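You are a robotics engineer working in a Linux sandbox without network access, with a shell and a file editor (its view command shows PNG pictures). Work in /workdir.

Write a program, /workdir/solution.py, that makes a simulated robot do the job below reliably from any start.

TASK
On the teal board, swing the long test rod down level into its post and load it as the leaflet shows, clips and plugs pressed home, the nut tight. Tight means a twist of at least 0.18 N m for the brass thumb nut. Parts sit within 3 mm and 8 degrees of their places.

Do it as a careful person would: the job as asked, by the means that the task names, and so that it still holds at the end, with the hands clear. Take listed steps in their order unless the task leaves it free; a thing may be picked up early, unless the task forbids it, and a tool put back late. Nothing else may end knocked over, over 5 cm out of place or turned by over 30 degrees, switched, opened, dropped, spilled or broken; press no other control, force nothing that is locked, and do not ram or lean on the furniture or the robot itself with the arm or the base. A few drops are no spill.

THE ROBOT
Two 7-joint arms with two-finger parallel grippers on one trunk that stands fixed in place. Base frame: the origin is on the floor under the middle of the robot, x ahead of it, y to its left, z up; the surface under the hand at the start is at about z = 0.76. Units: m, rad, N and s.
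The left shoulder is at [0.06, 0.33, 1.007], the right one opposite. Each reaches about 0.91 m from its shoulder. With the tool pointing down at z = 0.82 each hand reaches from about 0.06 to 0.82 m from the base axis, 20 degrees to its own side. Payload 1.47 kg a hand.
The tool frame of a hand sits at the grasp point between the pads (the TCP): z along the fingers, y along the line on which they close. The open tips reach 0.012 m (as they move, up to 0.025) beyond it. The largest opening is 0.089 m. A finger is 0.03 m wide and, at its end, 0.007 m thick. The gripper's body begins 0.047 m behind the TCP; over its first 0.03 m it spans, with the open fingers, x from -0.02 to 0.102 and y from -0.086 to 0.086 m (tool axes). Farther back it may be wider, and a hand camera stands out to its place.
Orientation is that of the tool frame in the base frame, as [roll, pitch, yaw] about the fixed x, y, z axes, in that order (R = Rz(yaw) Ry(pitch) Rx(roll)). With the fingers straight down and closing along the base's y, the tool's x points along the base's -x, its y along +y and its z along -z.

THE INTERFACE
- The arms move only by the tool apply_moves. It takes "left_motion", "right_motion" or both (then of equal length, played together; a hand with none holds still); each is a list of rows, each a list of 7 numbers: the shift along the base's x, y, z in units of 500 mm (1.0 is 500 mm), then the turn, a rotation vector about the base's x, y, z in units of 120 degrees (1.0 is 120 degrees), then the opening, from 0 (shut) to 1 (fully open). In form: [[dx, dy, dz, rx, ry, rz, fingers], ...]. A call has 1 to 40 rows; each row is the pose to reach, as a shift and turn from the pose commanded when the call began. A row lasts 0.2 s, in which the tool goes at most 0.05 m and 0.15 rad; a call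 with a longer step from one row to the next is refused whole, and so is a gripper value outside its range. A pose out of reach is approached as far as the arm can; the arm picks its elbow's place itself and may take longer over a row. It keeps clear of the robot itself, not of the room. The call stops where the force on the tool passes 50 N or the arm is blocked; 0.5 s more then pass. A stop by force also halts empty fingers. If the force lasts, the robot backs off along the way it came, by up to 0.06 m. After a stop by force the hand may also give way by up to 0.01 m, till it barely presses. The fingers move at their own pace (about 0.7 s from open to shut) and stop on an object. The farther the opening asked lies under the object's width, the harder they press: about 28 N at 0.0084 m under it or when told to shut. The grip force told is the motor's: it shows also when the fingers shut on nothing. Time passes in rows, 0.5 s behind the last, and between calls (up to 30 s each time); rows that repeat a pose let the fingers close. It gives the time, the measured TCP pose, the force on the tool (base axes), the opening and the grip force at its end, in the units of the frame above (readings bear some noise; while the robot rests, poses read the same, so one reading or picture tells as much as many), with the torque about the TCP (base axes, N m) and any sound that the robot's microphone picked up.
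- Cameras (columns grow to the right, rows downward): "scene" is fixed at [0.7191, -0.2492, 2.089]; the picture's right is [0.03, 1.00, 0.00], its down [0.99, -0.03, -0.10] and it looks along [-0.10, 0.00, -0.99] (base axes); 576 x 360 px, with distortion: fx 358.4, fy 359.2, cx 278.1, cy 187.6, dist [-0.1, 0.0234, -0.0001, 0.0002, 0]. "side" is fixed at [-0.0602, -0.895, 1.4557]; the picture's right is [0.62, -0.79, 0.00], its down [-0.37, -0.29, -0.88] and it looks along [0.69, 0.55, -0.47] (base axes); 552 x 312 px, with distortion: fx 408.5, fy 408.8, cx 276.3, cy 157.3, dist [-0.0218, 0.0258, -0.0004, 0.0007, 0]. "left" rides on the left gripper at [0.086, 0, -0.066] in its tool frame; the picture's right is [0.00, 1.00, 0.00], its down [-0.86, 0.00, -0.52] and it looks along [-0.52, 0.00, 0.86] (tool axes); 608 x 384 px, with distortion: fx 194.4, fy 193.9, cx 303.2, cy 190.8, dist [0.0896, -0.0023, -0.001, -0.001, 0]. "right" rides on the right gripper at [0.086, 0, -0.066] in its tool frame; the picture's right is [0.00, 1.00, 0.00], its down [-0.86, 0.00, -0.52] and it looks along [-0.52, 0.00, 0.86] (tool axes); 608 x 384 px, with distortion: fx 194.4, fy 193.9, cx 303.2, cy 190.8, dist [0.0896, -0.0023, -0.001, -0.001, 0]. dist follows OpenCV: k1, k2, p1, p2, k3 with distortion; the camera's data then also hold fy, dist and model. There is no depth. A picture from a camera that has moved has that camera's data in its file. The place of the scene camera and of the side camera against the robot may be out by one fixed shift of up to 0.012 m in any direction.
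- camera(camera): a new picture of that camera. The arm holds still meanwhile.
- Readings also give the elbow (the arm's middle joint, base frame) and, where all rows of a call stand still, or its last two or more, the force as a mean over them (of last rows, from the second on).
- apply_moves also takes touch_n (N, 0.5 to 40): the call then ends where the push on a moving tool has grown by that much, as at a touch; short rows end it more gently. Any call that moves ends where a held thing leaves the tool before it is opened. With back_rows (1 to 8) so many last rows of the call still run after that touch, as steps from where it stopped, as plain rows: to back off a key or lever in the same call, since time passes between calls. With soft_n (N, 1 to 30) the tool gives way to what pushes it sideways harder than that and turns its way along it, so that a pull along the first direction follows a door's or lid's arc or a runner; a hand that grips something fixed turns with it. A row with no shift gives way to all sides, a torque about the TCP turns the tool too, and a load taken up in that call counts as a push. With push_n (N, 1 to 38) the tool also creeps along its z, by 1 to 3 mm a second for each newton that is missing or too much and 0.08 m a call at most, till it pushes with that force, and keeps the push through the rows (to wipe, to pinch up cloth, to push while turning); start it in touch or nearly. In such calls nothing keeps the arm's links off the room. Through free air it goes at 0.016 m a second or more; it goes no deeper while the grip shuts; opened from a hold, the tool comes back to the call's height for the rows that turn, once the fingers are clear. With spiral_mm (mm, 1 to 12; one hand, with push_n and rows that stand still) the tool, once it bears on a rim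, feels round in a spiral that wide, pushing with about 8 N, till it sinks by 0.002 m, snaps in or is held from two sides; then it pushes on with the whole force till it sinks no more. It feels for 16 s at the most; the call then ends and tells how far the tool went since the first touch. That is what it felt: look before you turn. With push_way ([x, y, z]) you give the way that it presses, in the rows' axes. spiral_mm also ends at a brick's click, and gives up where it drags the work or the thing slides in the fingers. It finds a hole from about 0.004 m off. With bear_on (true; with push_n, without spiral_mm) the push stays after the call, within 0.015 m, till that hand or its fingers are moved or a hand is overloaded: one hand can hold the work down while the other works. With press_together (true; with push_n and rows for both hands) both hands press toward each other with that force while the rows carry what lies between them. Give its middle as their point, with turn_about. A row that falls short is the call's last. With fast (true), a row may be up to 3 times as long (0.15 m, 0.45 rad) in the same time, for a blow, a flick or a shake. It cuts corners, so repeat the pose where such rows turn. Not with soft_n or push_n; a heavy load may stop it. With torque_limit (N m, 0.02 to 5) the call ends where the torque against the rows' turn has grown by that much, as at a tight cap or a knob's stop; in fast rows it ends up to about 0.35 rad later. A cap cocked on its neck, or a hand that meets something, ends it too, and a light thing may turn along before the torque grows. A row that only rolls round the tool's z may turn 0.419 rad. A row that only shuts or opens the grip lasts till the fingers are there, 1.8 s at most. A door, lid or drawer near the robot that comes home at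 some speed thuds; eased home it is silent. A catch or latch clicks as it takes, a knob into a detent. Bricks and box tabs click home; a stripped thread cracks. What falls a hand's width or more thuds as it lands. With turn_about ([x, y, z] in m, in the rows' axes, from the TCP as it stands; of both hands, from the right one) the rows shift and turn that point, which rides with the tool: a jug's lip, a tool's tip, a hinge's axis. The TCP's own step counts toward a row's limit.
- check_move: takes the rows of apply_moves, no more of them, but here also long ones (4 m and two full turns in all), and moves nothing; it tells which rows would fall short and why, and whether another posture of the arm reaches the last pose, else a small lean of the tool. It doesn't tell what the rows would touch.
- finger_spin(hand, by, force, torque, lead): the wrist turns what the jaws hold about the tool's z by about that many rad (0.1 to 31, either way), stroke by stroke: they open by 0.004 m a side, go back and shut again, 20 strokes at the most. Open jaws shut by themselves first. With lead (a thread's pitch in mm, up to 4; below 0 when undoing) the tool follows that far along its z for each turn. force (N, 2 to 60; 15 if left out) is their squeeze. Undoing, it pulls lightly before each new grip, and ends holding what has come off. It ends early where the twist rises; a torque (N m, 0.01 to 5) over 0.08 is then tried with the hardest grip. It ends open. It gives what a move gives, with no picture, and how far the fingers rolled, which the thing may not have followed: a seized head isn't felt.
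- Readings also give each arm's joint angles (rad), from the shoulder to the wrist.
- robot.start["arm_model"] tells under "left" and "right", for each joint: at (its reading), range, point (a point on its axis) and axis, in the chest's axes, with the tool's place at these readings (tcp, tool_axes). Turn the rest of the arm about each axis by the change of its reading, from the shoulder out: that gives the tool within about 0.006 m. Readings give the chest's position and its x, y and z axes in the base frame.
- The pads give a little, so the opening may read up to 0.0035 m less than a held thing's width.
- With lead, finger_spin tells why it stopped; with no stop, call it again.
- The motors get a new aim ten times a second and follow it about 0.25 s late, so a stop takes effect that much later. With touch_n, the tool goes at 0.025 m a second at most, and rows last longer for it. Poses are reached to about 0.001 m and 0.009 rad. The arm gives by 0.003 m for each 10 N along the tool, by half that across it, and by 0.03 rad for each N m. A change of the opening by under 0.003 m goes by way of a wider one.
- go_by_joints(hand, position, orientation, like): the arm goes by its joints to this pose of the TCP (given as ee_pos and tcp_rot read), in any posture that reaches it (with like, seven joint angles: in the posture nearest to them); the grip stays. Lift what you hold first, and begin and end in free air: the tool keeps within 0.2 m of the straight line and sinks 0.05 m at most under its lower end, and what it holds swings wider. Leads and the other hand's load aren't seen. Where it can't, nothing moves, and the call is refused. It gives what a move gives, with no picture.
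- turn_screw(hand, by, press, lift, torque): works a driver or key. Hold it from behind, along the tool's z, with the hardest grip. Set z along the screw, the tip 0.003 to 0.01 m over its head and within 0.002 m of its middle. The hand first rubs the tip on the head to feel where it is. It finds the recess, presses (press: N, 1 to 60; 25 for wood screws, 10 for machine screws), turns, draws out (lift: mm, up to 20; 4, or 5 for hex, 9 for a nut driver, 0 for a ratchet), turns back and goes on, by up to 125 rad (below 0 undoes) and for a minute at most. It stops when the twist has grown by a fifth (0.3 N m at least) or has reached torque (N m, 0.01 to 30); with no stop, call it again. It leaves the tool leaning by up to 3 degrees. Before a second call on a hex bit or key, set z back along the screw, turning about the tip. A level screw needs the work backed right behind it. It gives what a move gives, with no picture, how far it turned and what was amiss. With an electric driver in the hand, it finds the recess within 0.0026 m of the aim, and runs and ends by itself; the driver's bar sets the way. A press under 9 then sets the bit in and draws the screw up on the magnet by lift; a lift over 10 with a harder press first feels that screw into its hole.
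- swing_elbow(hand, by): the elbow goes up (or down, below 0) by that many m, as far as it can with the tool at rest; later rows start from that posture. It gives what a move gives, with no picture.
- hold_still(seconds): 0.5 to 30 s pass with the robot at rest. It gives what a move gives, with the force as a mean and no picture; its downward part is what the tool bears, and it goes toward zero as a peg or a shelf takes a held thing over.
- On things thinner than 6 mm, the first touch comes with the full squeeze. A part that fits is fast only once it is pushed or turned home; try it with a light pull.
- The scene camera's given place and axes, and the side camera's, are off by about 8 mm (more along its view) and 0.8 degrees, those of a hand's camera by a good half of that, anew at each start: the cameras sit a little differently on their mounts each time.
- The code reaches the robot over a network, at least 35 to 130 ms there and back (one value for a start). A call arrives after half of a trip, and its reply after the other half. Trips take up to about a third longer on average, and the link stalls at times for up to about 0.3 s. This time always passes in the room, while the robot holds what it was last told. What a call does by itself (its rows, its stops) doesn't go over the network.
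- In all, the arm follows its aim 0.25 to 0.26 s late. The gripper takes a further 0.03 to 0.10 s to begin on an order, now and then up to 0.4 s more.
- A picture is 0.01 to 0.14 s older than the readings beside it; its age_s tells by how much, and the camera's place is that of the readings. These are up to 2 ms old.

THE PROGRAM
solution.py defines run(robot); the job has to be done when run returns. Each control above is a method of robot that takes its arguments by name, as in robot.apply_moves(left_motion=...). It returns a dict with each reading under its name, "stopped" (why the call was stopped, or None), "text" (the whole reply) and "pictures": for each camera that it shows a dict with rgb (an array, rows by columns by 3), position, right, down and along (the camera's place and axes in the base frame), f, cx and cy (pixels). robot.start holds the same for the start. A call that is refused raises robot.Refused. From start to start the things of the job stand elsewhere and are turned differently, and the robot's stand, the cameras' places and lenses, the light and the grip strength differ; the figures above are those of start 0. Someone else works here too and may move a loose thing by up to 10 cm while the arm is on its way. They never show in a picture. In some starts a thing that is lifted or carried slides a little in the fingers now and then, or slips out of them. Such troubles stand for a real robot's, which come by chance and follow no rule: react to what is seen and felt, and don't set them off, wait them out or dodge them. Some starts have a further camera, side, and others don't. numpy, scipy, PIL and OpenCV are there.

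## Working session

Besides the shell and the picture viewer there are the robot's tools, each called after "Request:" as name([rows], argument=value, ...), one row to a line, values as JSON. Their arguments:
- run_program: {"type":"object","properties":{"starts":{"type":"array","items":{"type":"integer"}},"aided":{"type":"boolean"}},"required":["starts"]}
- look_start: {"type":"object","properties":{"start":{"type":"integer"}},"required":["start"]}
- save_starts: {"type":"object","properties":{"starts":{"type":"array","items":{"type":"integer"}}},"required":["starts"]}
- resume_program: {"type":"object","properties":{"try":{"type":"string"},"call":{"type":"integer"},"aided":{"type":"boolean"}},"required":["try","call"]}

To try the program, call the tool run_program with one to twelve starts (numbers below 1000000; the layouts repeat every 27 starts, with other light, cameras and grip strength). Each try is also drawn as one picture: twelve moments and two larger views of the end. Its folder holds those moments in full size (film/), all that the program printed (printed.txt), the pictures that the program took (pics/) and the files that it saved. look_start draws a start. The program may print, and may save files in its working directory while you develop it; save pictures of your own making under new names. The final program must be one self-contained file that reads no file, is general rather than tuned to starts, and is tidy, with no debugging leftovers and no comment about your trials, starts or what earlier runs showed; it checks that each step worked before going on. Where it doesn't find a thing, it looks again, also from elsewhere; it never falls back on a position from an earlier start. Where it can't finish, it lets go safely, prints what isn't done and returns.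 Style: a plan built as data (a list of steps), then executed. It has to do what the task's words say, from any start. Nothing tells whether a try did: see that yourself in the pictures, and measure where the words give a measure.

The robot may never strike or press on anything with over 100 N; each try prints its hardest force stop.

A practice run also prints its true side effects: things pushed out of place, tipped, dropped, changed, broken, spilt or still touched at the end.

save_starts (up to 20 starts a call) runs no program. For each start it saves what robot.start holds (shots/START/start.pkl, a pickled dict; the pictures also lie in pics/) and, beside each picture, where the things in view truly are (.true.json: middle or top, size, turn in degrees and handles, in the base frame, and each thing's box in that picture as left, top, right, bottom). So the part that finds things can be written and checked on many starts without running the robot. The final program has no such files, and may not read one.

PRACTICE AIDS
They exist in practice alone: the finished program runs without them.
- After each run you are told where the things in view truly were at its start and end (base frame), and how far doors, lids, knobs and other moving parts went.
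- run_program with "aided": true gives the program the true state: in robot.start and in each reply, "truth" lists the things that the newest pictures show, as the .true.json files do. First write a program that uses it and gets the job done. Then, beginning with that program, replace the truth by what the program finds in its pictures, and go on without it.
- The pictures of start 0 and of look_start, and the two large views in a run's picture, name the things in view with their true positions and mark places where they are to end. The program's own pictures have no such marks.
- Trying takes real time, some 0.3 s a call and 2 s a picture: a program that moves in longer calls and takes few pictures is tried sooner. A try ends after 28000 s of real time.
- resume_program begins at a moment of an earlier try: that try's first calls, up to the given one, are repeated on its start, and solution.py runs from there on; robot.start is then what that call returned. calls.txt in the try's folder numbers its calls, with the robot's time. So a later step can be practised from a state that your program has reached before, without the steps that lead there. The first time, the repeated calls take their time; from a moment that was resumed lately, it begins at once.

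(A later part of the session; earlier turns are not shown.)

Request:
run_program(starts=[166,167,168,170,171,172,174,175,181,184,186,187], aided=true)

```text
start 166: the program ran to its end; ended at 1224 s after 451 calls; force stops 0; side effects: none; picture: runs/018_start166/film.png
truly, at the start (base frame, m): large test weight middle [0.488, 0.348, 0.766], turned 45.0 degrees; medium test weight middle [0.321, 0.208, 0.777], turned -94.0 degrees; small test weight middle [0.362, -0.11, 0.777], turned 180.0 degrees; forked rest post middle [0.475, -0.29, 0.814], turned -90.0 degrees; weight saddle middle [0.321, 0.283, 0.807], turned -32.0 degrees; brass thumb nut middle [0.375, -0.062, 0.779], turned -40.0 degrees; clip-on bubble level middle [0.289, 0.084, 0.774], turned -95.0 degrees; power link plug middle [0.314, -0.37, 0.774], turned 81.0 degrees; long test rod middle [0.465, -0.08, 0.977], turned to 54.8 degrees (shut 0.0, open 55.0); torque stand middle [0.48, -0.03, 0.882], turned -90.0 degrees; torque test kit board middle [0.445, -0.03, 0.775], turned -90.0 degrees; red battery lead middle [0.693, -0.1, 0.88]; red motor switch middle [0.638, -0.26, 0.878], turned to 12.0 degrees (shut -12.0, open 12.0); black switch box middle [0.638, -0.26, 0.865], turned -90.0 degrees; red crocodile clip middle [0.759, -0.128, 0.963], turned -85.0 degrees; torque test leaflet middle [0.735, 0.261, 0.893], turned -93.0 degrees
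truly, at the end (base frame, m): large test weight middle [0.465, 0.115, 0.879], turned -110.0 degrees; medium test weight middle [0.465, 0.115, 0.891], turned -137.0 degrees; small test weight middle [0.465, 0.115, 0.901], turned -124.0 degrees; forked rest post middle [0.465, 0.045, 0.82], turned -91.0 degrees; weight saddle middle [0.465, 0.115, 0.884], turned -90.0 degrees; brass thumb nut middle [0.465, 0.115, 0.913], turned 72.0 degrees; clip-on bubble level middle [0.465, -0.025, 0.868], turned -90.0 degrees; power link plug middle [0.425, -0.195, 0.798], turned 89.0 degrees
truly, parts that move: long test rod turns from 0 (shut) to 55 (open) degrees: 54.8 at the start, -0.1 to 54.8 on the way, -0.1 at the end; red motor switch turns from -12 (shut) to 12 (open) degrees: 12 at the start, 12 to 12 on the way, 12 at the end; yellow pointer turns from 0 (shut) to 140 (open) degrees: 97 at the start, 97 to 97 on the way, 97 at the end

start 167: the program ran to its end; ended at 2169 s after 463 calls; force stops 0; side effects: none; picture: runs/018_start167/film.png
truly, at the start (base frame, m): large test weight middle [0.604, 0.177, 0.778], turned 107.0 degrees; medium test weight middle [0.389, 0.206, 0.775], turned -104.0 degrees; small test weight middle [0.351, 0.111, 0.775], turned 75.0 degrees; forked rest post middle [0.525, -0.39, 0.814], turned -90.0 degrees; weight saddle middle [0.49, 0.151, 0.807], turned -103.0 degrees; brass thumb nut middle [0.378, -0.394, 0.779], turned -139.0 degrees; clip-on bubble level middle [0.426, -0.446, 0.786], turned 41.0 degrees; power link plug middle [0.523, -0.466, 0.778], turned -28.0 degrees; long test rod middle [0.515, -0.18, 0.977], turned to 54.8 degrees (shut 0.0, open 55.0); torque stand middle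 [0.53, -0.13, 0.882], turned -90.0 degrees; torque test kit board middle [0.495, -0.13, 0.775], turned -90.0 degrees
truly, at the end (base frame, m): large test weight middle [0.516, 0.015, 0.879], turned 43.0 degrees; medium test weight middle [0.515, 0.015, 0.891], turned 125.0 degrees; small test weight middle [0.516, 0.015, 0.901], turned 84.0 degrees; forked rest post middle [0.516, -0.055, 0.82], turned 89.0 degrees; weight saddle middle [0.516, 0.015, 0.884], turned -90.0 degrees; brass thumb nut middle [0.516, 0.015, 0.913], turned -160.0 degrees; clip-on bubble level middle [0.515, -0.125, 0.868], turned -90.0 degrees; power link plug middle [0.475, -0.296, 0.799], turned -88.0 degrees
truly, parts that move: long test rod turns from 0 (shut) to 55 (open) degrees: 54.8 at the start, -0.1 to 54.8 on the way, -0.1 at the end; red motor switch turns from -12 (shut) to 12 (open) degrees: 12 at the start, 12 to 12 on the way, 12 at the end; yellow pointer turns from 0 (shut) to 140 (open) degrees: 97 at the start, 97 to 97 on the way, 97 at the end
trouble (tighten the thumb nut): the nut is not tight on the weights
trouble (tighten the thumb nut): the nut is not tight on the weights

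start 168: the program ran to its end; ended at 1479 s after 454 calls; force stops 0; side effects: none; picture: runs/018_start168/film.png
truly, at the start (base frame, m): large test weight middle [0.389, 0.192, 0.778], turned -18.0 degrees; medium test weight middle [0.366, -0.066, 0.777], turned 42.0 degrees; small test weight middle [0.599, 0.258, 0.777], turned -112.0 degrees; forked rest post middle [0.525, -0.29, 0.814], turned -90.0 degrees; weight saddle middle [0.699, -0.035, 0.771], turned 83.0 degrees; brass thumb nut middle [0.337, 0.015, 0.767], turned -87.0 degrees; clip-on bubble level middle [0.45, -0.405, 0.768], turned -145.0 degrees; power link plug middle [0.428, -0.135, 0.78], turned -64.0 degrees; long test rod middle [0.515, -0.08, 0.977], turned to 54.8 degrees (shut 0.0, open 55.0); torque stand middle [0.53, -0.03, 0.882], turned -90.0 degrees; torque test kit board middle [0.495, -0.03, 0.775], turned -90.0 degrees; red motor switch middle [0.688, -0.261, 0.878], turned to 12.0 degrees (shut -12.0, open 12.0); black switch box middle [0.688, -0.26, 0.865], turned -90.0 degrees; red battery lead middle [0.743, -0.1, 0.88]
truly, at the end (base frame, m): large test weight middle [0.515, 0.115, 0.879], turned 91.0 degrees; medium test weight middle [0.515, 0.115, 0.891], turned 83.0 degrees; small test weight middle [0.515, 0.115, 0.901], turned 97.0 degrees; forked rest post middle [0.515, 0.045, 0.82], turned -91.0 degrees; weight saddle middle [0.515, 0.115, 0.884], turned 90.0 degrees; brass thumb nut middle [0.515, 0.115, 0.913], turned 115.0 degrees; clip-on bubble level middle [0.515, -0.025, 0.868], turned -91.0 degrees; power link plug middle [0.475, -0.196, 0.798], turned 91.0 degrees
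truly, parts that move: long test rod turns from 0 (shut) to 55 (open) degrees: 54.8 at the start, -0.1 to 54.8 on the way, -0.1 at the end; red motor switch turns from -12 (shut) to 12 (open) degrees: 12 at the start, 12 to 12 on the way, 12 at the end; yellow pointer turns from 0 (shut) to 140 (open) degrees: 97 at the start, 97 to 97 on the way, 97 at the end

start 170: the program ran to its end; ended at 1362 s after 484 calls; force stops 0; side effects: none; picture: runs/018_start170/film.png
truly, at the start (base frame, m): large test weight middle [0.434, 0.103, 0.778], turned 167.0 degrees; medium test weight middle [0.416, 0.343, 0.777], turned -76.0 degrees; small test weight middle [0.535, 0.446, 0.765], turned 33.0 degrees; forked rest post middle [0.575, -0.19, 0.814], turned -90.0 degrees; weight saddle middle [0.691, 0.462, 0.771], turned 177.0 degrees; brass thumb nut middle [0.46, -0.062, 0.779], turned -170.0 degrees; clip-on bubble level middle [0.425, 0.042, 0.786], turned -19.0 degrees; power link plug middle [0.599, -0.243, 0.778], turned 165.0 degrees; long test rod middle [0.565, 0.02, 0.977], turned to 54.8 degrees (shut 0.0, open 55.0); torque stand middle [0.58, 0.07, 0.882], turned -90.0 degrees; torque test kit board middle [0.545, 0.07, 0.775], turned -90.0 degrees; red motor switch middle [0.738, -0.161, 0.878], turned to 12.0 degrees (shut -12.0, open 12.0); black switch box middle [0.738, -0.16, 0.865], turned -90.0 degrees
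truly, at the end (base frame, m): large test weight middle [0.565, 0.214, 0.879], turned 175.0 degrees; medium test weight middle [0.565, 0.215, 0.891], turned -86.0 degrees; small test weight middle [0.565, 0.215, 0.901], turned -41.0 degrees; forked rest post middle [0.565, 0.145, 0.82], turned -90.0 degrees; weight saddle middle [0.565, 0.215, 0.884], turned 90.0 degrees; brass thumb nut middle [0.565, 0.215, 0.913], turned -132.0 degrees; clip-on bubble level middle [0.565, 0.075, 0.868], turned 90.0 degrees; power link plug middle [0.525, -0.096, 0.798], turned 90.0 degrees
truly, parts that move: long test rod turns from 0 (shut) to 55 (open) degrees: 54.8 at the start, -0.1 to 54.8 on the way, -0.1 at the end; red motor switch turns from -12 (shut) to 12 (open) degrees: 12 at the start, 12 to 12 on the way, 12 at the end; yellow pointer turns from 0 (shut) to 140 (open) degrees: 97 at the start, 97 to 97 on the way, 97 at the end
trouble (clip the bubble level onto the rod): the bubble level slipped out of the fingers

start 171: the program ran to its end; ended at 1273 s after 380 calls; force stops 0; side effects: none; picture: runs/018_start171/film.png
truly, at the start (base frame, m): large test weight middle [0.64, 0.328, 0.778], turned -110.0 degrees; medium test weight middle [0.392, 0.056, 0.772], turned 12.0 degrees; small test weight middle [0.388, 0.3, 0.765], turned 18.0 degrees; forked rest post middle [0.575, -0.19, 0.814], turned -90.0 degrees; weight saddle middle [0.441, 0.347, 0.807], turned -52.0 degrees; brass thumb nut middle [0.521, -0.216, 0.779], turned 88.0 degrees; clip-on bubble level middle [0.61, -0.252, 0.786], turned 145.0 degrees; power link plug middle [0.447, -0.006, 0.778], turned -176.0 degrees; long test rod middle [0.565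, 0.02, 0.977], turned to 54.8 degrees (shut 0.0, open 55.0); torque stand middle [0.58, 0.07, 0.882], turned -90.0 degrees; torque test kit board middle [0.545, 0.07, 0.775], turned -90.0 degrees
truly, at the end (base frame, m): large test weight middle [0.566, 0.214, 0.879], turned -94.0 degrees; medium test weight middle [0.566, 0.215, 0.891], turned 37.0 degrees; small test weight middle [0.565, 0.214, 0.901], turned 13.0 degrees; forked rest post middle [0.565, 0.145, 0.82], turned -90.0 degrees; weight saddle middle [0.565, 0.215, 0.884], turned 90.0 degrees; brass thumb nut middle [0.565, 0.215, 0.913], turned 63.0 degrees; clip-on bubble level middle [0.565, 0.075, 0.868], turned -90.0 degrees; power link plug middle [0.525, -0.096, 0.798], turned 91.0 degrees
truly, parts that move: long test rod turns from 0 (shut) to 55 (open) degrees: 54.8 at the start, -0.1 to 54.8 on the way, -0.1 at the end; red motor switch turns from -12 (shut) to 12 (open) degrees: 12 at the start, 12 to 12 on the way, 12 at the end; yellow pointer turns from 0 (shut) to 140 (open) degrees: 97 at the start, 97 to 97 on the way, 97 at the end

start 172: the program ran to its end; ended at 1246 s after 448 calls; force stops 0; side effects: none; picture: runs/018_start172/film.png
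truly, at the start (base frame, m): large test weight middle [0.647, 0.232, 0.778], turned -17.0 degrees; medium test weight middle [0.446, -0.101, 0.777], turned -82.0 degrees; small test weight middle [0.443, 0.274, 0.777], turned -153.0 degrees; forked rest post middle [0.575, -0.29, 0.814], turned -90.0 degrees; weight saddle middle [0.577, 0.289, 0.807], turned 32.0 degrees; brass thumb nut middle [0.415, 0.042, 0.779], turned -109.0 degrees; clip-on bubble level middle [0.661, -0.338, 0.786], turned 46.0 degrees; power link plug middle [0.387, -0.022, 0.778], turned 73.0 degrees; long test rod middle [0.565, -0.08, 0.977], turned to 54.8 degrees (shut 0.0, open 55.0); torque stand middle [0.58, -0.03, 0.882], turned -90.0 degrees; torque test kit board middle [0.545, -0.03, 0.775], turned -90.0 degrees
truly, at the end (base frame, m): large test weight middle [0.564, 0.115, 0.879], turned -7.0 degrees; medium test weight middle [0.565, 0.114, 0.891], turned -178.0 degrees; small test weight middle [0.565, 0.114, 0.901], turned -174.0 degrees; forked rest post middle [0.565, 0.045, 0.82], turned -91.0 degrees; weight saddle middle [0.565, 0.115, 0.884], turned -90.0 degrees; brass thumb nut middle [0.565, 0.115, 0.913], turned 122.0 degrees; clip-on bubble level middle [0.565, -0.025, 0.868], turned 90.0 degrees; power link plug middle [0.525, -0.196, 0.798], turned -89.0 degrees
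truly, parts that move: long test rod turns from 0 (shut) to 55 (open) degrees: 54.8 at the start, -0.1 to 54.8 on the way, -0.1 at the end; red motor switch turns from -12 (shut) to 12 (open) degrees: 12 at the start, 12 to 12 on the way, 12 at the end; yellow pointer turns from 0 (shut) to 140 (open) degrees: 97 at the start, 97 to 97 on the way, 97 at the end
trouble (press the power plug into its socket): the power plug slipped out of the fingers
trouble (press the power plug into its socket): the power plug slipped out of the fingers

start 174: the program ran to its end; ended at 1203 s after 438 calls; force stops 0; side effects: none; picture: runs/018_start174/film.png
truly, at the start (base frame, m): large test weight middle [0.493, 0.345, 0.766], turned 166.0 degrees; medium test weight middle [0.621, 0.252, 0.777], turned -133.0 degrees; small test weight middle [0.35, -0.245, 0.774], turned 103.0 degrees; forked rest post middle [0.525, -0.29, 0.814], turned -90.0 degrees; weight saddle middle [0.373, 0.246, 0.807], turned -2.0 degrees; brass thumb nut middle [0.395, -0.007, 0.779], turned 86.0 degrees; clip-on bubble level middle [0.411, 0.094, 0.786], turned -94.0 degrees; power link plug middle [0.504, -0.39, 0.778], turned 154.0 degrees; long test rod middle [0.515, -0.08, 0.977], turned to 54.8 degrees (shut 0.0, open 55.0); torque stand middle [0.53, -0.03, 0.882], turned -90.0 degrees; torque test kit board middle [0.495, -0.03, 0.775], turned -90.0 degrees
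truly, at the end (base frame, m): large test weight middle [0.516, 0.115, 0.879], turned -150.0 degrees; medium test weight middle [0.515, 0.114, 0.891], turned 66.0 degrees; small test weight middle [0.515, 0.115, 0.901], turned -139.0 degrees; forked rest post middle [0.515, 0.045, 0.82], turned -90.0 degrees; weight saddle middle [0.515, 0.115, 0.884], turned 90.0 degrees; brass thumb nut middle [0.515, 0.115, 0.913], turned 3.0 degrees; clip-on bubble level middle [0.515, -0.025, 0.868], turned 90.0 degrees; power link plug middle [0.475, -0.195, 0.798], turned -89.0 degrees
truly, parts that move: long test rod turns from 0 (shut) to 55 (open) degrees: 54.8 at the start, -0.1 to 54.8 on the way, -0.1 at the end; red motor switch turns from -12 (shut) to 12 (open) degrees: 12 at the start, 12 to 12 on the way, 12 at the end; yellow pointer turns from 0 (shut) to 140 (open) degrees: 97 at the start, 97 to 97 on the way, 97 at the end
trouble (put the thumb nut on the pin): the thumb nut is no longer where it was
trouble (press the power plug into its socket): the power plug sits badly in the fingers

start 175: the program did not end by itself; ended at 36 s after 17 calls; force stops 0; side effects: none; picture: runs/018_start175/film.png
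truly, at the start (base frame, m): large test weight middle [0.614, 0.189, 0.778], turned -14.0 degrees; medium test weight middle [0.357, 0.093, 0.777], turned -133.0 degrees; small test weight middle [0.438, 0.166, 0.777], turned 37.0 degrees; forked rest post middle [0.525, -0.34, 0.814], turned -90.0 degrees; weight saddle middle [0.436, 0.277, 0.795], turned 96.0 degrees; brass thumb nut middle [0.346, -0.137, 0.772], turned -180.0 degrees; clip-on bubble level middle [0.518, -0.405, 0.786], turned 116.0 degrees; power link plug middle [0.387, -0.215, 0.778], turned -57.0 degrees; long test rod middle [0.515, -0.13, 0.977], turned to 54.8 degrees (shut 0.0, open 55.0); torque stand middle [0.53, -0.08, 0.882], turned -90.0 degrees; torque test kit board middle [0.495, -0.08, 0.775], turned -90.0 degrees; red motor switch middle [0.688, -0.311, 0.878], turned to 12.0 degrees (shut -12.0, open 12.0); black switch box middle [0.688, -0.31, 0.865], turned -90.0 degrees; torque test leaflet middle [0.786, 0.236, 0.893], turned -91.0 degrees
truly, at the end (base frame, m): large test weight middle [0.614, 0.189, 0.778], turned -14.0 degrees; medium test weight middle [0.357, 0.093, 0.777], turned -133.0 degrees; small test weight middle [0.438, 0.166, 0.777], turned 37.0 degrees; forked rest post middle [0.525, -0.34, 0.814], turned -90.0 degrees; weight saddle middle [0.436, 0.277, 0.795], turned 96.0 degrees; brass thumb nut middle [0.346, -0.137, 0.772], turned -180.0 degrees; clip-on bubble level middle [0.518, -0.405, 0.786], turned 116.0 degrees; power link plug middle [0.387, -0.215, 0.778], turned -57.0 degrees; long test rod middle [0.515, -0.13, 0.977], turned to 54.8 degrees (shut 0.0, open 55.0); torque test leaflet middle [0.786, 0.236, 0.893], turned -91.0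 degrees; torque stand middle [0.53, -0.08, 0.882], turned -90.0 degrees; red battery lead middle [0.743, -0.15, 0.88]; torque test kit board middle [0.495, -0.08, 0.775], turned -90.0 degrees; red crocodile clip middle [0.808, -0.178, 0.963], turned -85.0 degrees; lead battery middle [0.843, -0.181, 0.908], turned -85.0 degrees; grey usb cable middle [0.89, -0.112, 0.801]
truly, parts that move: long test rod turns from 0 (shut) to 55 (open) degrees: 54.8 at the start, 54.8 to 54.8 on the way, 54.8 at the end; red motor switch turns from -12 (shut) to 12 (open) degrees: 12 at the start, 12 to 12 on the way, 12 at the end; yellow pointer turns from 0 (shut) to 140 (open) degrees: 97 at the start, 97 to 97 on the way, 97 at the end

start 181: the program ran to its end; ended at 1779 s after 548 calls; force stops 0; side effects: none; picture: runs/018_start181/film.png
truly, at the start (base frame, m): large test weight middle [0.507, 0.205, 0.778], turned -170.0 degrees; medium test weight middle [0.343, -0.096, 0.773], turned 138.0 degrees; small test weight middle [0.345, 0.208, 0.772], turned -1.0 degrees; forked rest post middle [0.525, -0.34, 0.814], turned -90.0 degrees; weight saddle middle [0.687, -0.011, 0.771], turned -93.0 degrees; brass thumb nut middle [0.419, -0.374, 0.779], turned -71.0 degrees; clip-on bubble level middle [0.539, -0.432, 0.768], turned -70.0 degrees; power link plug middle [0.632, -0.271, 0.779], turned -110.0 degrees; long test rod middle [0.515, -0.13, 0.977], turned to 54.8 degrees (shut 0.0, open 55.0); torque stand middle [0.53, -0.08, 0.882], turned -90.0 degrees; torque test kit board middle [0.495, -0.08, 0.775], turned -90.0 degrees
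truly, at the end (base frame, m): large test weight middle [0.516, 0.064, 0.879], turned -151.0 degrees; medium test weight middle [0.516, 0.065, 0.891], turned 106.0 degrees; small test weight middle [0.516, 0.064, 0.901], turned -136.0 degrees; forked rest post middle [0.515, -0.005, 0.82], turned 90.0 degrees; weight saddle middle [0.515, 0.065, 0.884], turned -90.0 degrees; brass thumb nut middle [0.515, 0.065, 0.913], turned -52.0 degrees; clip-on bubble level middle [0.515, -0.075, 0.868], turned 90.0 degrees; power link plug middle [0.475, -0.246, 0.798], turned 90.0 degrees
truly, parts that move: long test rod turns from 0 (shut) to 55 (open) degrees: 54.8 at the start, -0.1 to 54.8 on the way, -0.1 at the end; red motor switch turns from -12 (shut) to 12 (open) degrees: 12 at the start, 12 to 12 on the way, 12 at the end; yellow pointer turns from 0 (shut) to 140 (open) degrees: 97 at the start, 97 to 97 on the way, 97 at the end
trouble (clip the bubble level onto the rod): the bubble level slipped out of the fingers
trouble (put the thumb nut on the pin): the thumb nut slipped out of the fingers
trouble (press the power plug into its socket): the power plug slipped out of the fingers

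start 184: the program ran to its end; ended at 1346 s after 419 calls; force stops 0; side effects: none; picture: runs/018_start184/film.png
truly, at the start (base frame, m): large test weight middle [0.531, 0.287, 0.766], turned -27.0 degrees; medium test weight middle [0.684, 0.262, 0.773], turned -40.0 degrees; small test weight middle [0.485, 0.191, 0.777], turned -51.0 degrees; forked rest post middle [0.625, -0.34, 0.814], turned -90.0 degrees; weight saddle middle [0.678, 0.151, 0.807], turned 42.0 degrees; brass thumb nut middle [0.701, -0.304, 0.779], turned 179.0 degrees; clip-on bubble level middle [0.623, -0.434, 0.774], turned -112.0 degrees; power link plug middle [0.58, -0.374, 0.778], turned 115.0 degrees; long test rod middle [0.615, -0.13, 0.977], turned to 54.8 degrees (shut 0.0, open 55.0); torque stand middle [0.63, -0.08, 0.882], turned -90.0 degrees
truly, at the end (base frame, m): large test weight middle [0.615, 0.065, 0.879], turned 46.0 degrees; medium test weight middle [0.615, 0.065, 0.891], turned -168.0 degrees; small test weight middle [0.616, 0.065, 0.901], turned -85.0 degrees; forked rest post middle [0.615, -0.005, 0.82], turned -90.0 degrees; weight saddle middle [0.615, 0.065, 0.884], turned 90.0 degrees; brass thumb nut middle [0.615, 0.065, 0.913], turned 172.0 degrees; clip-on bubble level middle [0.615, -0.075, 0.868], turned 90.0 degrees; power link plug middle [0.575, -0.246, 0.799], turned 92.0 degrees
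truly, parts that move: long test rod turns from 0 (shut) to 55 (open) degrees: 54.8 at the start, -0.1 to 54.8 on the way, -0.1 at the end; red motor switch turns from -12 (shut) to 12 (open) degrees: 12 at the start, 12 to 12 on the way, 12 at the end; yellow pointer turns from 0 (shut) to 140 (open) degrees: 97 at the start, 97 to 97 on the way, 97 at the end

start 186: the program ran to its end; ended at 1549 s after 464 calls; force stops 0; side effects: none; picture: runs/018_start186/film.png
truly, at the start (base frame, m): large test weight middle [0.679, 0.261, 0.774], turned -82.0 degrees; medium test weight middle [0.469, 0.164, 0.777], turned -32.0 degrees; small test weight middle [0.521, -0.213, 0.777], turned -94.0 degrees; forked rest post middle [0.625, -0.34, 0.814], turned -90.0 degrees; weight saddle middle [0.553, 0.245, 0.807], turned 163.0 degrees; brass thumb nut middle [0.744, -0.063, 0.772], turned -134.0 degrees; clip-on bubble level middle [0.501, -0.074, 0.786], turned 53.0 degrees; power link plug middle [0.696, -0.35, 0.778], turned -94.0 degrees; long test rod middle [0.615, -0.13, 0.977], turned to 54.8 degrees (shut 0.0, open 55.0); torque stand middle [0.63, -0.08, 0.882], turned -90.0 degrees; torque test kit board middle [0.595, -0.08, 0.775], turned -90.0 degrees
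truly, at the end (base frame, m): large test weight middle [0.615, 0.065, 0.879], turned -34.0 degrees; medium test weight middle [0.615, 0.066, 0.891], turned -134.0 degrees; small test weight middle [0.616, 0.065, 0.901], turned 15.0 degrees; forked rest post middle [0.615, -0.005, 0.82], turned -90.0 degrees; weight saddle middle [0.615, 0.065, 0.884], turned 90.0 degrees; brass thumb nut middle [0.615, 0.065, 0.913], turned -99.0 degrees; clip-on bubble level middle [0.615, -0.075, 0.868], turned 90.0 degrees; power link plug middle [0.575, -0.245, 0.799], turned 92.0 degrees
truly, parts that move: long test rod turns from 0 (shut) to 55 (open) degrees: 54.8 at the start, -0.1 to 54.8 on the way, -0.1 at the end; red motor switch turns from -12 (shut) to 12 (open) degrees: 12 at the start, 12 to 12 on the way, 12 at the end; yellow pointer turns from 0 (shut) to 140 (open) degrees: 97 at the start, 97 to 97 on the way, 97 at the end

start 187: the program ran to its end; ended at 1690 s after 417 calls; force stops 0; side effects: none; picture: runs/018_start187/film.png
truly, at the start (base frame, m): large test weight middle [0.523, 0.246, 0.766], turned -71.0 degrees; medium test weight middle [0.346, -0.045, 0.773], turned -104.0 degrees; small test weight middle [0.401, 0.069, 0.777], turned -23.0 degrees; forked rest post middle [0.525, -0.39, 0.814], turned -90.0 degrees; weight saddle middle [0.625, 0.155, 0.807], turned 16.0 degrees; brass thumb nut middle [0.553, -0.477, 0.767], turned 163.0 degrees; clip-on bubble level middle [0.352, -0.477, 0.768], turned -3.0 degrees; power link plug middle [0.558, -0.438, 0.778], turned -18.0 degrees; long test rod middle [0.515, -0.18, 0.977], turned to 54.8 degrees (shut 0.0, open 55.0); torque stand middle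 [0.53, -0.13, 0.882], turned -90.0 degrees; red motor switch middle [0.688, -0.361, 0.878], turned to 12.0 degrees (shut -12.0, open 12.0); black switch box middle [0.688, -0.36, 0.865], turned -90.0 degrees; torque test kit board middle [0.495, -0.13, 0.775], turned -90.0 degrees; red battery lead middle [0.743, -0.2, 0.88]; red crocodile clip middle [0.808, -0.228, 0.963], turned -85.0 degrees; red supply lead middle [0.7, -0.5, 0.861]
truly, at the end (base frame, m): large test weight middle [0.516, 0.014, 0.879], turned 135.0 degrees; medium test weight middle [0.515, 0.015, 0.891], turned -148.0 degrees; small test weight middle [0.516, 0.014, 0.901], turned -140.0 degrees; forked rest post middle [0.515, -0.055, 0.82], turned 90.0 degrees; weight saddle middle [0.515, 0.015, 0.884], turned -90.0 degrees; brass thumb nut middle [0.515, 0.015, 0.913], turned -117.0 degrees; clip-on bubble level middle [0.515, -0.125, 0.868], turned 90.0 degrees; power link plug middle [0.475, -0.296, 0.799], turned 91.0 degrees
truly, parts that move: long test rod turns from 0 (shut) to 55 (open) degrees: 54.8 at the start, -0.1 to 54.8 on the way, -0.1 at the end; red motor switch turns from -12 (shut) to 12 (open) degrees: 12 at the start, 12 to 12 on the way, 12 at the end; yellow pointer turns from 0 (shut) to 140 (open) degrees: 97 at the start, 97 to 97 on the way, 97 at the end
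trouble (tighten the thumb nut): the nut is not tight on the weights
```

```bash
cd /workdir; ls -la runs/018_start175 runs/018_start175/pics | head -40; cat runs/018_start175/printed.txt | tail; tail -20 runs/018_start175/calls.txt; cat runs/018_start175/debug.txt; dmesg 2>/dev/null | tail -5
```

```text
runs/018_start175:
total 1372
drwxr-xr-x  4 agent agent    4096 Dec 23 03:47 .
drwxr-xr-x 73 agent agent    4096 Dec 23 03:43 ..
-rw-r--r--  1 agent agent     320 Jan  1  1970 calls.txt
drwxr-xr-x  2 agent agent    4096 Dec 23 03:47 film
-rw-r--r--  1 agent agent 1265931 Jan  1  1970 film.png
drwxr-xr-x  2 agent agent    4096 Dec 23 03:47 pics
-rw-r--r--  1 agent agent       0 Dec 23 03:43 printed.txt
-rw-r--r--  1 agent agent  111055 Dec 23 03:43 solution.py

runs/018_start175/pics:
total 3432
drwxr-xr-x 2 agent agent   4096 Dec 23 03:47 .
drwxr-xr-x 4 agent agent   4096 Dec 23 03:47 ..
-rw-r--r-- 1 agent agent    272 Jan  1  1970 000_left.json
-rw-r--r-- 1 agent agent 307547 Jan  1  1970 000_left.png
-rw-r--r-- 1 agent agent    274 Jan  1  1970 000_right.json
-rw-r--r-- 1 agent agent 301716 Jan  1  1970 000_right.png
-rw-r--r-- 1 agent agent    272 Jan  1  1970 000_scene.json
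-rw-r--r-- 1 agent agent 287351 Jan  1  1970 000_scene.png
-rw-r--r-- 1 agent agent    276 Jan  1  1970 000_side.json
-rw-r--r-- 1 agent agent 221171 Jan  1  1970 000_side.png
-rw-r--r-- 1 agent agent    274 Jan  1  1970 001_left.json
-rw-r--r-- 1 agent agent 311298 Jan  1  1970 001_left.png
-rw-r--r-- 1 agent agent    273 Jan  1  1970 002_right.json
-rw-r--r-- 1 agent agent 292812 Jan  1  1970 002_right.png
-rw-r--r-- 1 agent agent    274 Jan  1  1970 006_right.json
-rw-r--r-- 1 agent agent 279346 Jan  1  1970 006_right.png
-rw-r--r-- 1 agent agent    278 Jan  1  1970 008_right.json
-rw-r--r-- 1 agent agent 263136 Jan  1  1970 008_right.png
-rw-r--r-- 1 agent agent    278 Jan  1  1970 011_right.json
-rw-r--r-- 1 agent agent 290825 Jan  1  1970 011_right.png
-rw-r--r-- 1 agent agent    276 Jan  1  1970 017_left.json
-rw-r--r-- 1 agent agent 285097 Jan  1  1970 017_left.png
-rw-r--r-- 1 agent agent    277 Jan  1  1970 019_left.json
-rw-r--r-- 1 agent agent 265879 Jan  1  1970 019_left.png
-rw-r--r-- 1 agent agent    275 Jan  1  1970 022_left.json
-rw-r--r-- 1 agent agent 323077 Jan  1  1970 022_left.png
1 0.1 s camera
2 0.2 s camera
3 4.3 s apply_moves
4 8.2 s apply_moves
5 8.3 s camera
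6 12.7 s apply_moves
7 12.7 s camera
8 16.8 s apply_moves
9 16.9 s camera
10 21.9 s apply_moves
11 23.1 s apply_moves
12 26.9 s apply_moves
13 27.0 s camera
14 31.4 s apply_moves
15 31.5 s camera
16 36.1 s apply_moves
17 36.2 s cameracat: runs/018_start175/debug.txt: No such file or directory
```

```bash
cd /workdir; for r in 167 187; do echo == $r; grep -n -A40 "done: put the small" runs/018_start$r/debug.txt | cut -c1-330 | grep -v "confirm" | head -44; done; grep -l "leant\|hardest" runs/018*/debug.txt
```

```text
== 167
65:done: put the small weight on it
66-  [625 #269 p55] inspect thumb nut [-118. -265.  780.] tilt 9 -> [-117. -265.  779.] tilt 0 0.88,0.88 TRUE-est [ 0.3  0.4 -0. ] tilt -0
67-  [625 #269 p55] plan  right 1.4 [  0.  -15.    0.    3.5] direct
70-  [654 #285 p58] hold moved 1.1 0.91 w25.8 TRUE-est [ 0.3 -0.1  0.8] tilt -0
71-  [685 #293 p59] hold moved 0.1 1.02 w24.9 TRUE-est [ 0.1 -0.5  1. ] tilt -0
72-  [693 #298 p59] right {'touch_n': 3} F [-0.2 -0.4  1. ] w24.9 seat+[ 0.21 -0.19  8.07] a0.1 | stopped in row 4 (right hand): the force on the tool changed by as much as was asked; the commanded pose now lies on the row's line, as far along as the tool got
73-  [697 #301 p60] seen in seat True seat+[ 0.42 -0.28  8.  ] a0.0 1.05 TRUE-est [-0.5  0.1 -0.5] tilt +0
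74-done: put the thumb nut on the pin
75-  [697 #301 p60] home? thumb nut True seat+[ 0.42 -0.28  8.  ] a0.0 1.05
76-  [720 #313 p60] right {'push_n': 6} F [ 1.4 -1.8  4.2] w25.9 [ 20.35 145.12 944.  ] | 
77-  [720 #314 p60] spin [ 20.55 145.42 942.6 ] fingers rolled: 19.024 / strokes: 7
78-  [720 #315 p60] spin [ 20.35 144.32 939.6 ] fingers rolled: 19.024 / strokes: 7
79-  [720 #316 p60] spin [ 20.45 144.32 939.9 ] fingers rolled: 3.403 / strokes: 4 / stopped: it turns too hard, or the strokes slip, at about 0.28 N m
80-  [720 #317 p60] spin [ 20.85 143.62 938.7 ] fingers rolled: 11.99 / strokes: 7
81-  [720 #318 p60] spin [ 20.95 145.32 937.5 ] fingers rolled: 16.755 / strokes: 6
82-  [720 #319 p60] spin [ 21.55 144.52 936.1 ] fingers rolled: 13.299 / strokes: 8 / stopped: the twist at the wrist rose to the torque asked for
83-  [1122 #326 p62] inspect thumb nut seat+[0. 0. 0.] a0.0 -> seat+[ 0.37 -0.37  0.  ] a0.0 1.13,1.11 TRUE-est [ 0.5  0.2 -0.5] tilt +0
84-  [1122 #326 p62] home? thumb nut True seat+[ 0.37 -0.37  0.  ] a0.0 1.11
85-trouble (tighten the thumb nut): the nut is not tight on the weights
86-  [1122 #326 p62] home? thumb nut True seat+[ 0.37 -0.37  0.  ] a0.0 1.11
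87-  [1146 #339 p62] right {'push_n': 6} F [-2.8 -3.8  6.6] w25.5 [ 18.95 144.92 937.2 ] | 
88-  [1146 #340 p62] spin [ 20.25 144.12 935.9 ] fingers rolled: 14.661 / strokes: 7
89-  [1146 #341 p62] spin [ 20.95 144.72 935.6 ] fingers rolled: 4.538 / strokes: 5 / stopped: the twist at the wrist rose to the torque asked for
90-  [1146 #342 p62] spin [ 20.35 144.12 934.4 ] fingers rolled: 14.835 / strokes: 8
91-  [1146 #343 p62] spin [ 21.45 144.62 931.3 ] fingers rolled: 13.963 / strokes: 8 / stopped: the twist at the wrist rose to the torque asked for
92-  [1146 #344 p62] spin [ 21.25 144.22 931.8 ] fingers rolled: 16.773 / strokes: 8
93-  [1146 #345 p62] spin [ 20.45 144.22 931.3 ] fingers rolled: 16.93 / strokes: 6
94-  [1569 #352 p64] inspect thumb nut seat+[0. 0. 0.] a0.0 -> seat+[ 0.39 -0.45  0.  ] a0.0 1.13,1.05 TRUE-est [ 0.5  0.3 -0.5] tilt +0
95-  [1569 #352 p64] home? thumb nut True seat+[ 0.39 -0.45  0.  ] a0.0 1.05
96-trouble (tighten the thumb nut): the nut is not tight on the weights
97-  [1569 #352 p64] home? thumb nut True seat+[ 0.39 -0.45  0.  ] a0.0 1.05
98-  [1592 #365 p64] right {'push_n': 6} F [-2.5 -3.8  6.7] w25.4 [ 20.55 144.82 937.1 ] | 
99-  [1592 #366 p64] spin [ 20.45 144.12 936.6 ] fingers rolled: 11.519 / strokes: 9
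100-  [1592 #367 p64] spin [ 21.25 143.52 935.4 ] fingers rolled: 15.708 / strokes: 6
101-  [1592 #368 p64] spin [ 20.85 145.32 933.6 ] fingers rolled: 15.708 / strokes: 6
102-  [1592 #369 p64] spin [ 21.45 144.62 931.4 ] fingers rolled: 10.455 / strokes: 9 / stopped: the twist at the wrist rose to the torque asked for
103-  [1592 #370 p64] spin [ 19.75 144.92 931.3 ] fingers rolled: 3.613 / strokes: 4 / stopped: the twist at the wrist rose to the torque asked for
104-  [1920 #377 p66] inspect thumb nut seat+[0. 0. 0.] a0.0 -> seat+[ 0.54 -0.4   0.5 ] a0.0 1.14,1.01 TRUE-est [ 0.3  0.2 -1. ] tilt +0
105-  [1920 #377 p66] home? thumb nut True seat+[ 0.54 -0.4   0.5 ] a0.0 1.01
== 187
64:done: put the small weight on it
65-  [662 #269 p54] inspect thumb nut [  59. -347.  768.] tilt 12 -> [  58. -347.  767.] tilt 0 0.99,1.13 TRUE-est [ 0.1  0.4 -0. ] tilt -0
66-  [662 #269 p54] plan  right 1.6 [0 0 9 7] direct
69-  [688 #284 p57] hold moved 1.0 0.95 w25.8 TRUE-est [-0.2  0.3  0.6] tilt -0
70-  [720 #292 p58] hold moved 0.2 0.87 w25.8 TRUE-est [-0.7  0.3  1.6] tilt -0
71-  [726 #296 p58] right {'touch_n': 3} F [0.7 0.9 0.7] w25.4 seat+[0.3  0.37 8.39] a0.6 | stopped in row 4 (right hand): the force on the tool changed by as much as was asked; the commanded pose now lies on the row's line, as far along as the tool got
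72-  [730 #299 p59] seen in seat True seat+[0.14 0.14 8.  ] a0.0 1.10 TRUE-est [-0.1  0.1 -0.5] tilt +0
73-done: put the thumb nut on the pin
74-  [730 #299 p59] home? thumb nut True seat+[0.14 0.14 8.  ] a0.0 1.10
75-  [750 #308 p59] right {'push_n': 6} F [-2.9 -0.1  6.9] w25.9 [ 19.91 144.43 944.  ] | 
76-  [750 #309 p59] spin [ 20.31 145.43 941.3 ] fingers rolled: 16.581 / strokes: 6
77-  [750 #310 p59] spin [ 19.61 145.23 939.  ] fingers rolled: 15.359 / strokes: 6
78-  [750 #311 p59] spin [ 20.51 144.93 937.5 ] fingers rolled: 10.804 / strokes: 6 / stopped: the twist at the wrist rose to the torque asked for
79-  [750 #312 p59] spin [ 19.71 144.93 936.4 ] fingers rolled: 7.871 / strokes: 9
80-  [750 #313 p59] spin [ 19.41 144.73 934.3 ] fingers rolled: 12.584 / strokes: 6
81-  [750 #314 p59] spin [ 19.91 145.03 933.4 ] fingers rolled: 9.32 / strokes: 9
82-  [1147 #321 p61] inspect thumb nut seat+[0. 0. 0.] a0.0 -> seat+[ 0.49 -0.05 -0.  ] a0.0 1.07,1.17 TRUE-est [-0.4  0.3 -0.5] tilt +0
83-  [1147 #321 p61] home? thumb nut True seat+[ 0.49 -0.05 -0.  ] a0.0 1.17
84-trouble (tighten the thumb nut): the nut is not tight on the weights
85-  [1147 #321 p61] home? thumb nut True seat+[ 0.49 -0.05 -0.  ] a0.0 1.17
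86-  [1169 #334 p61] right {'push_n': 6} F [-1.3 -1.6  5.8] w25.8 [ 19.91 145.53 937.1 ] | 
87-  [1169 #335 p61] spin [ 20.41 145.33 936.2 ] fingers rolled: 10.873 / strokes: 8
88-  [1169 #336 p61] spin [ 20.91 143.73 934.5 ] fingers rolled: 10.367 / strokes: 9
89-  [1169 #337 p61] spin [ 20.31 146.03 933.5 ] fingers rolled: 10.367 / strokes: 9
90-  [1169 #338 p61] spin [ 20.51 145.63 931.3 ] fingers rolled: 5.253 / strokes: 5 / stopped: the twist at the wrist rose to the torque asked for
91-  [1169 #339 p61] spin [ 20.01 145.33 931.2 ] fingers rolled: 6.301 / strokes: 5 / stopped: the twist at the wrist rose to the torque asked for
92-  [1484 #346 p63] inspect thumb nut seat+[0. 0. 0.] a0.0 -> seat+[ 0.32 -0.13 -0.  ] a0.0 1.13,1.14 TRUE-est [-0.3  0.4 -0.5] tilt +0
93-  [1484 #346 p63] home? thumb nut True seat+[ 0.32 -0.13 -0.  ] a0.0 1.14
94-done: tighten the thumb nut
95-  [1512 #353 p66] inspect power plug [  63. -308.  780.] tilt 93 -> [  77. -251.  778.] tilt 90 0.97,1.04 TRUE-est [ 0.2 -0.3  0.1] tilt +0
96-  [1512 #353 p66] plan  right 3.2 [90.  90.  -5.   3.5] stage [-88.   0. 778.] tilt 90
99-  [1540 #366 p69] hold moved 1.3 0.95 w28.0 TRUE-est [-0.1  0.7  0.8] tilt +0
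100-  [1562 #371 p70] hold moved 0.1 1.00 w28.0 TRUE-est [0.3 0.2 1. ] tilt +0
101-  [1564 #372 p70] right {'touch_n': 3} F [-0.3  0.2  1. ] w28.0 [-88.  -1. 779.] tilt 90 | stopped in row 5 (right hand): the force on the tool changed by as much as was asked; the commanded pose now lies on the row's line, as far along as the tool got
102-  [1580 #379 p72] inspect power plug [-88.  -1. 779.] tilt 90 -> [-88.  -1. 778.] tilt 90 1.07,0.79 TRUE-est [0.5 0.4 0.1] tilt -0
103-  [1580 #379 p72] plan  left 5.7 [270.  -37.5  12.    2. ] direct
```

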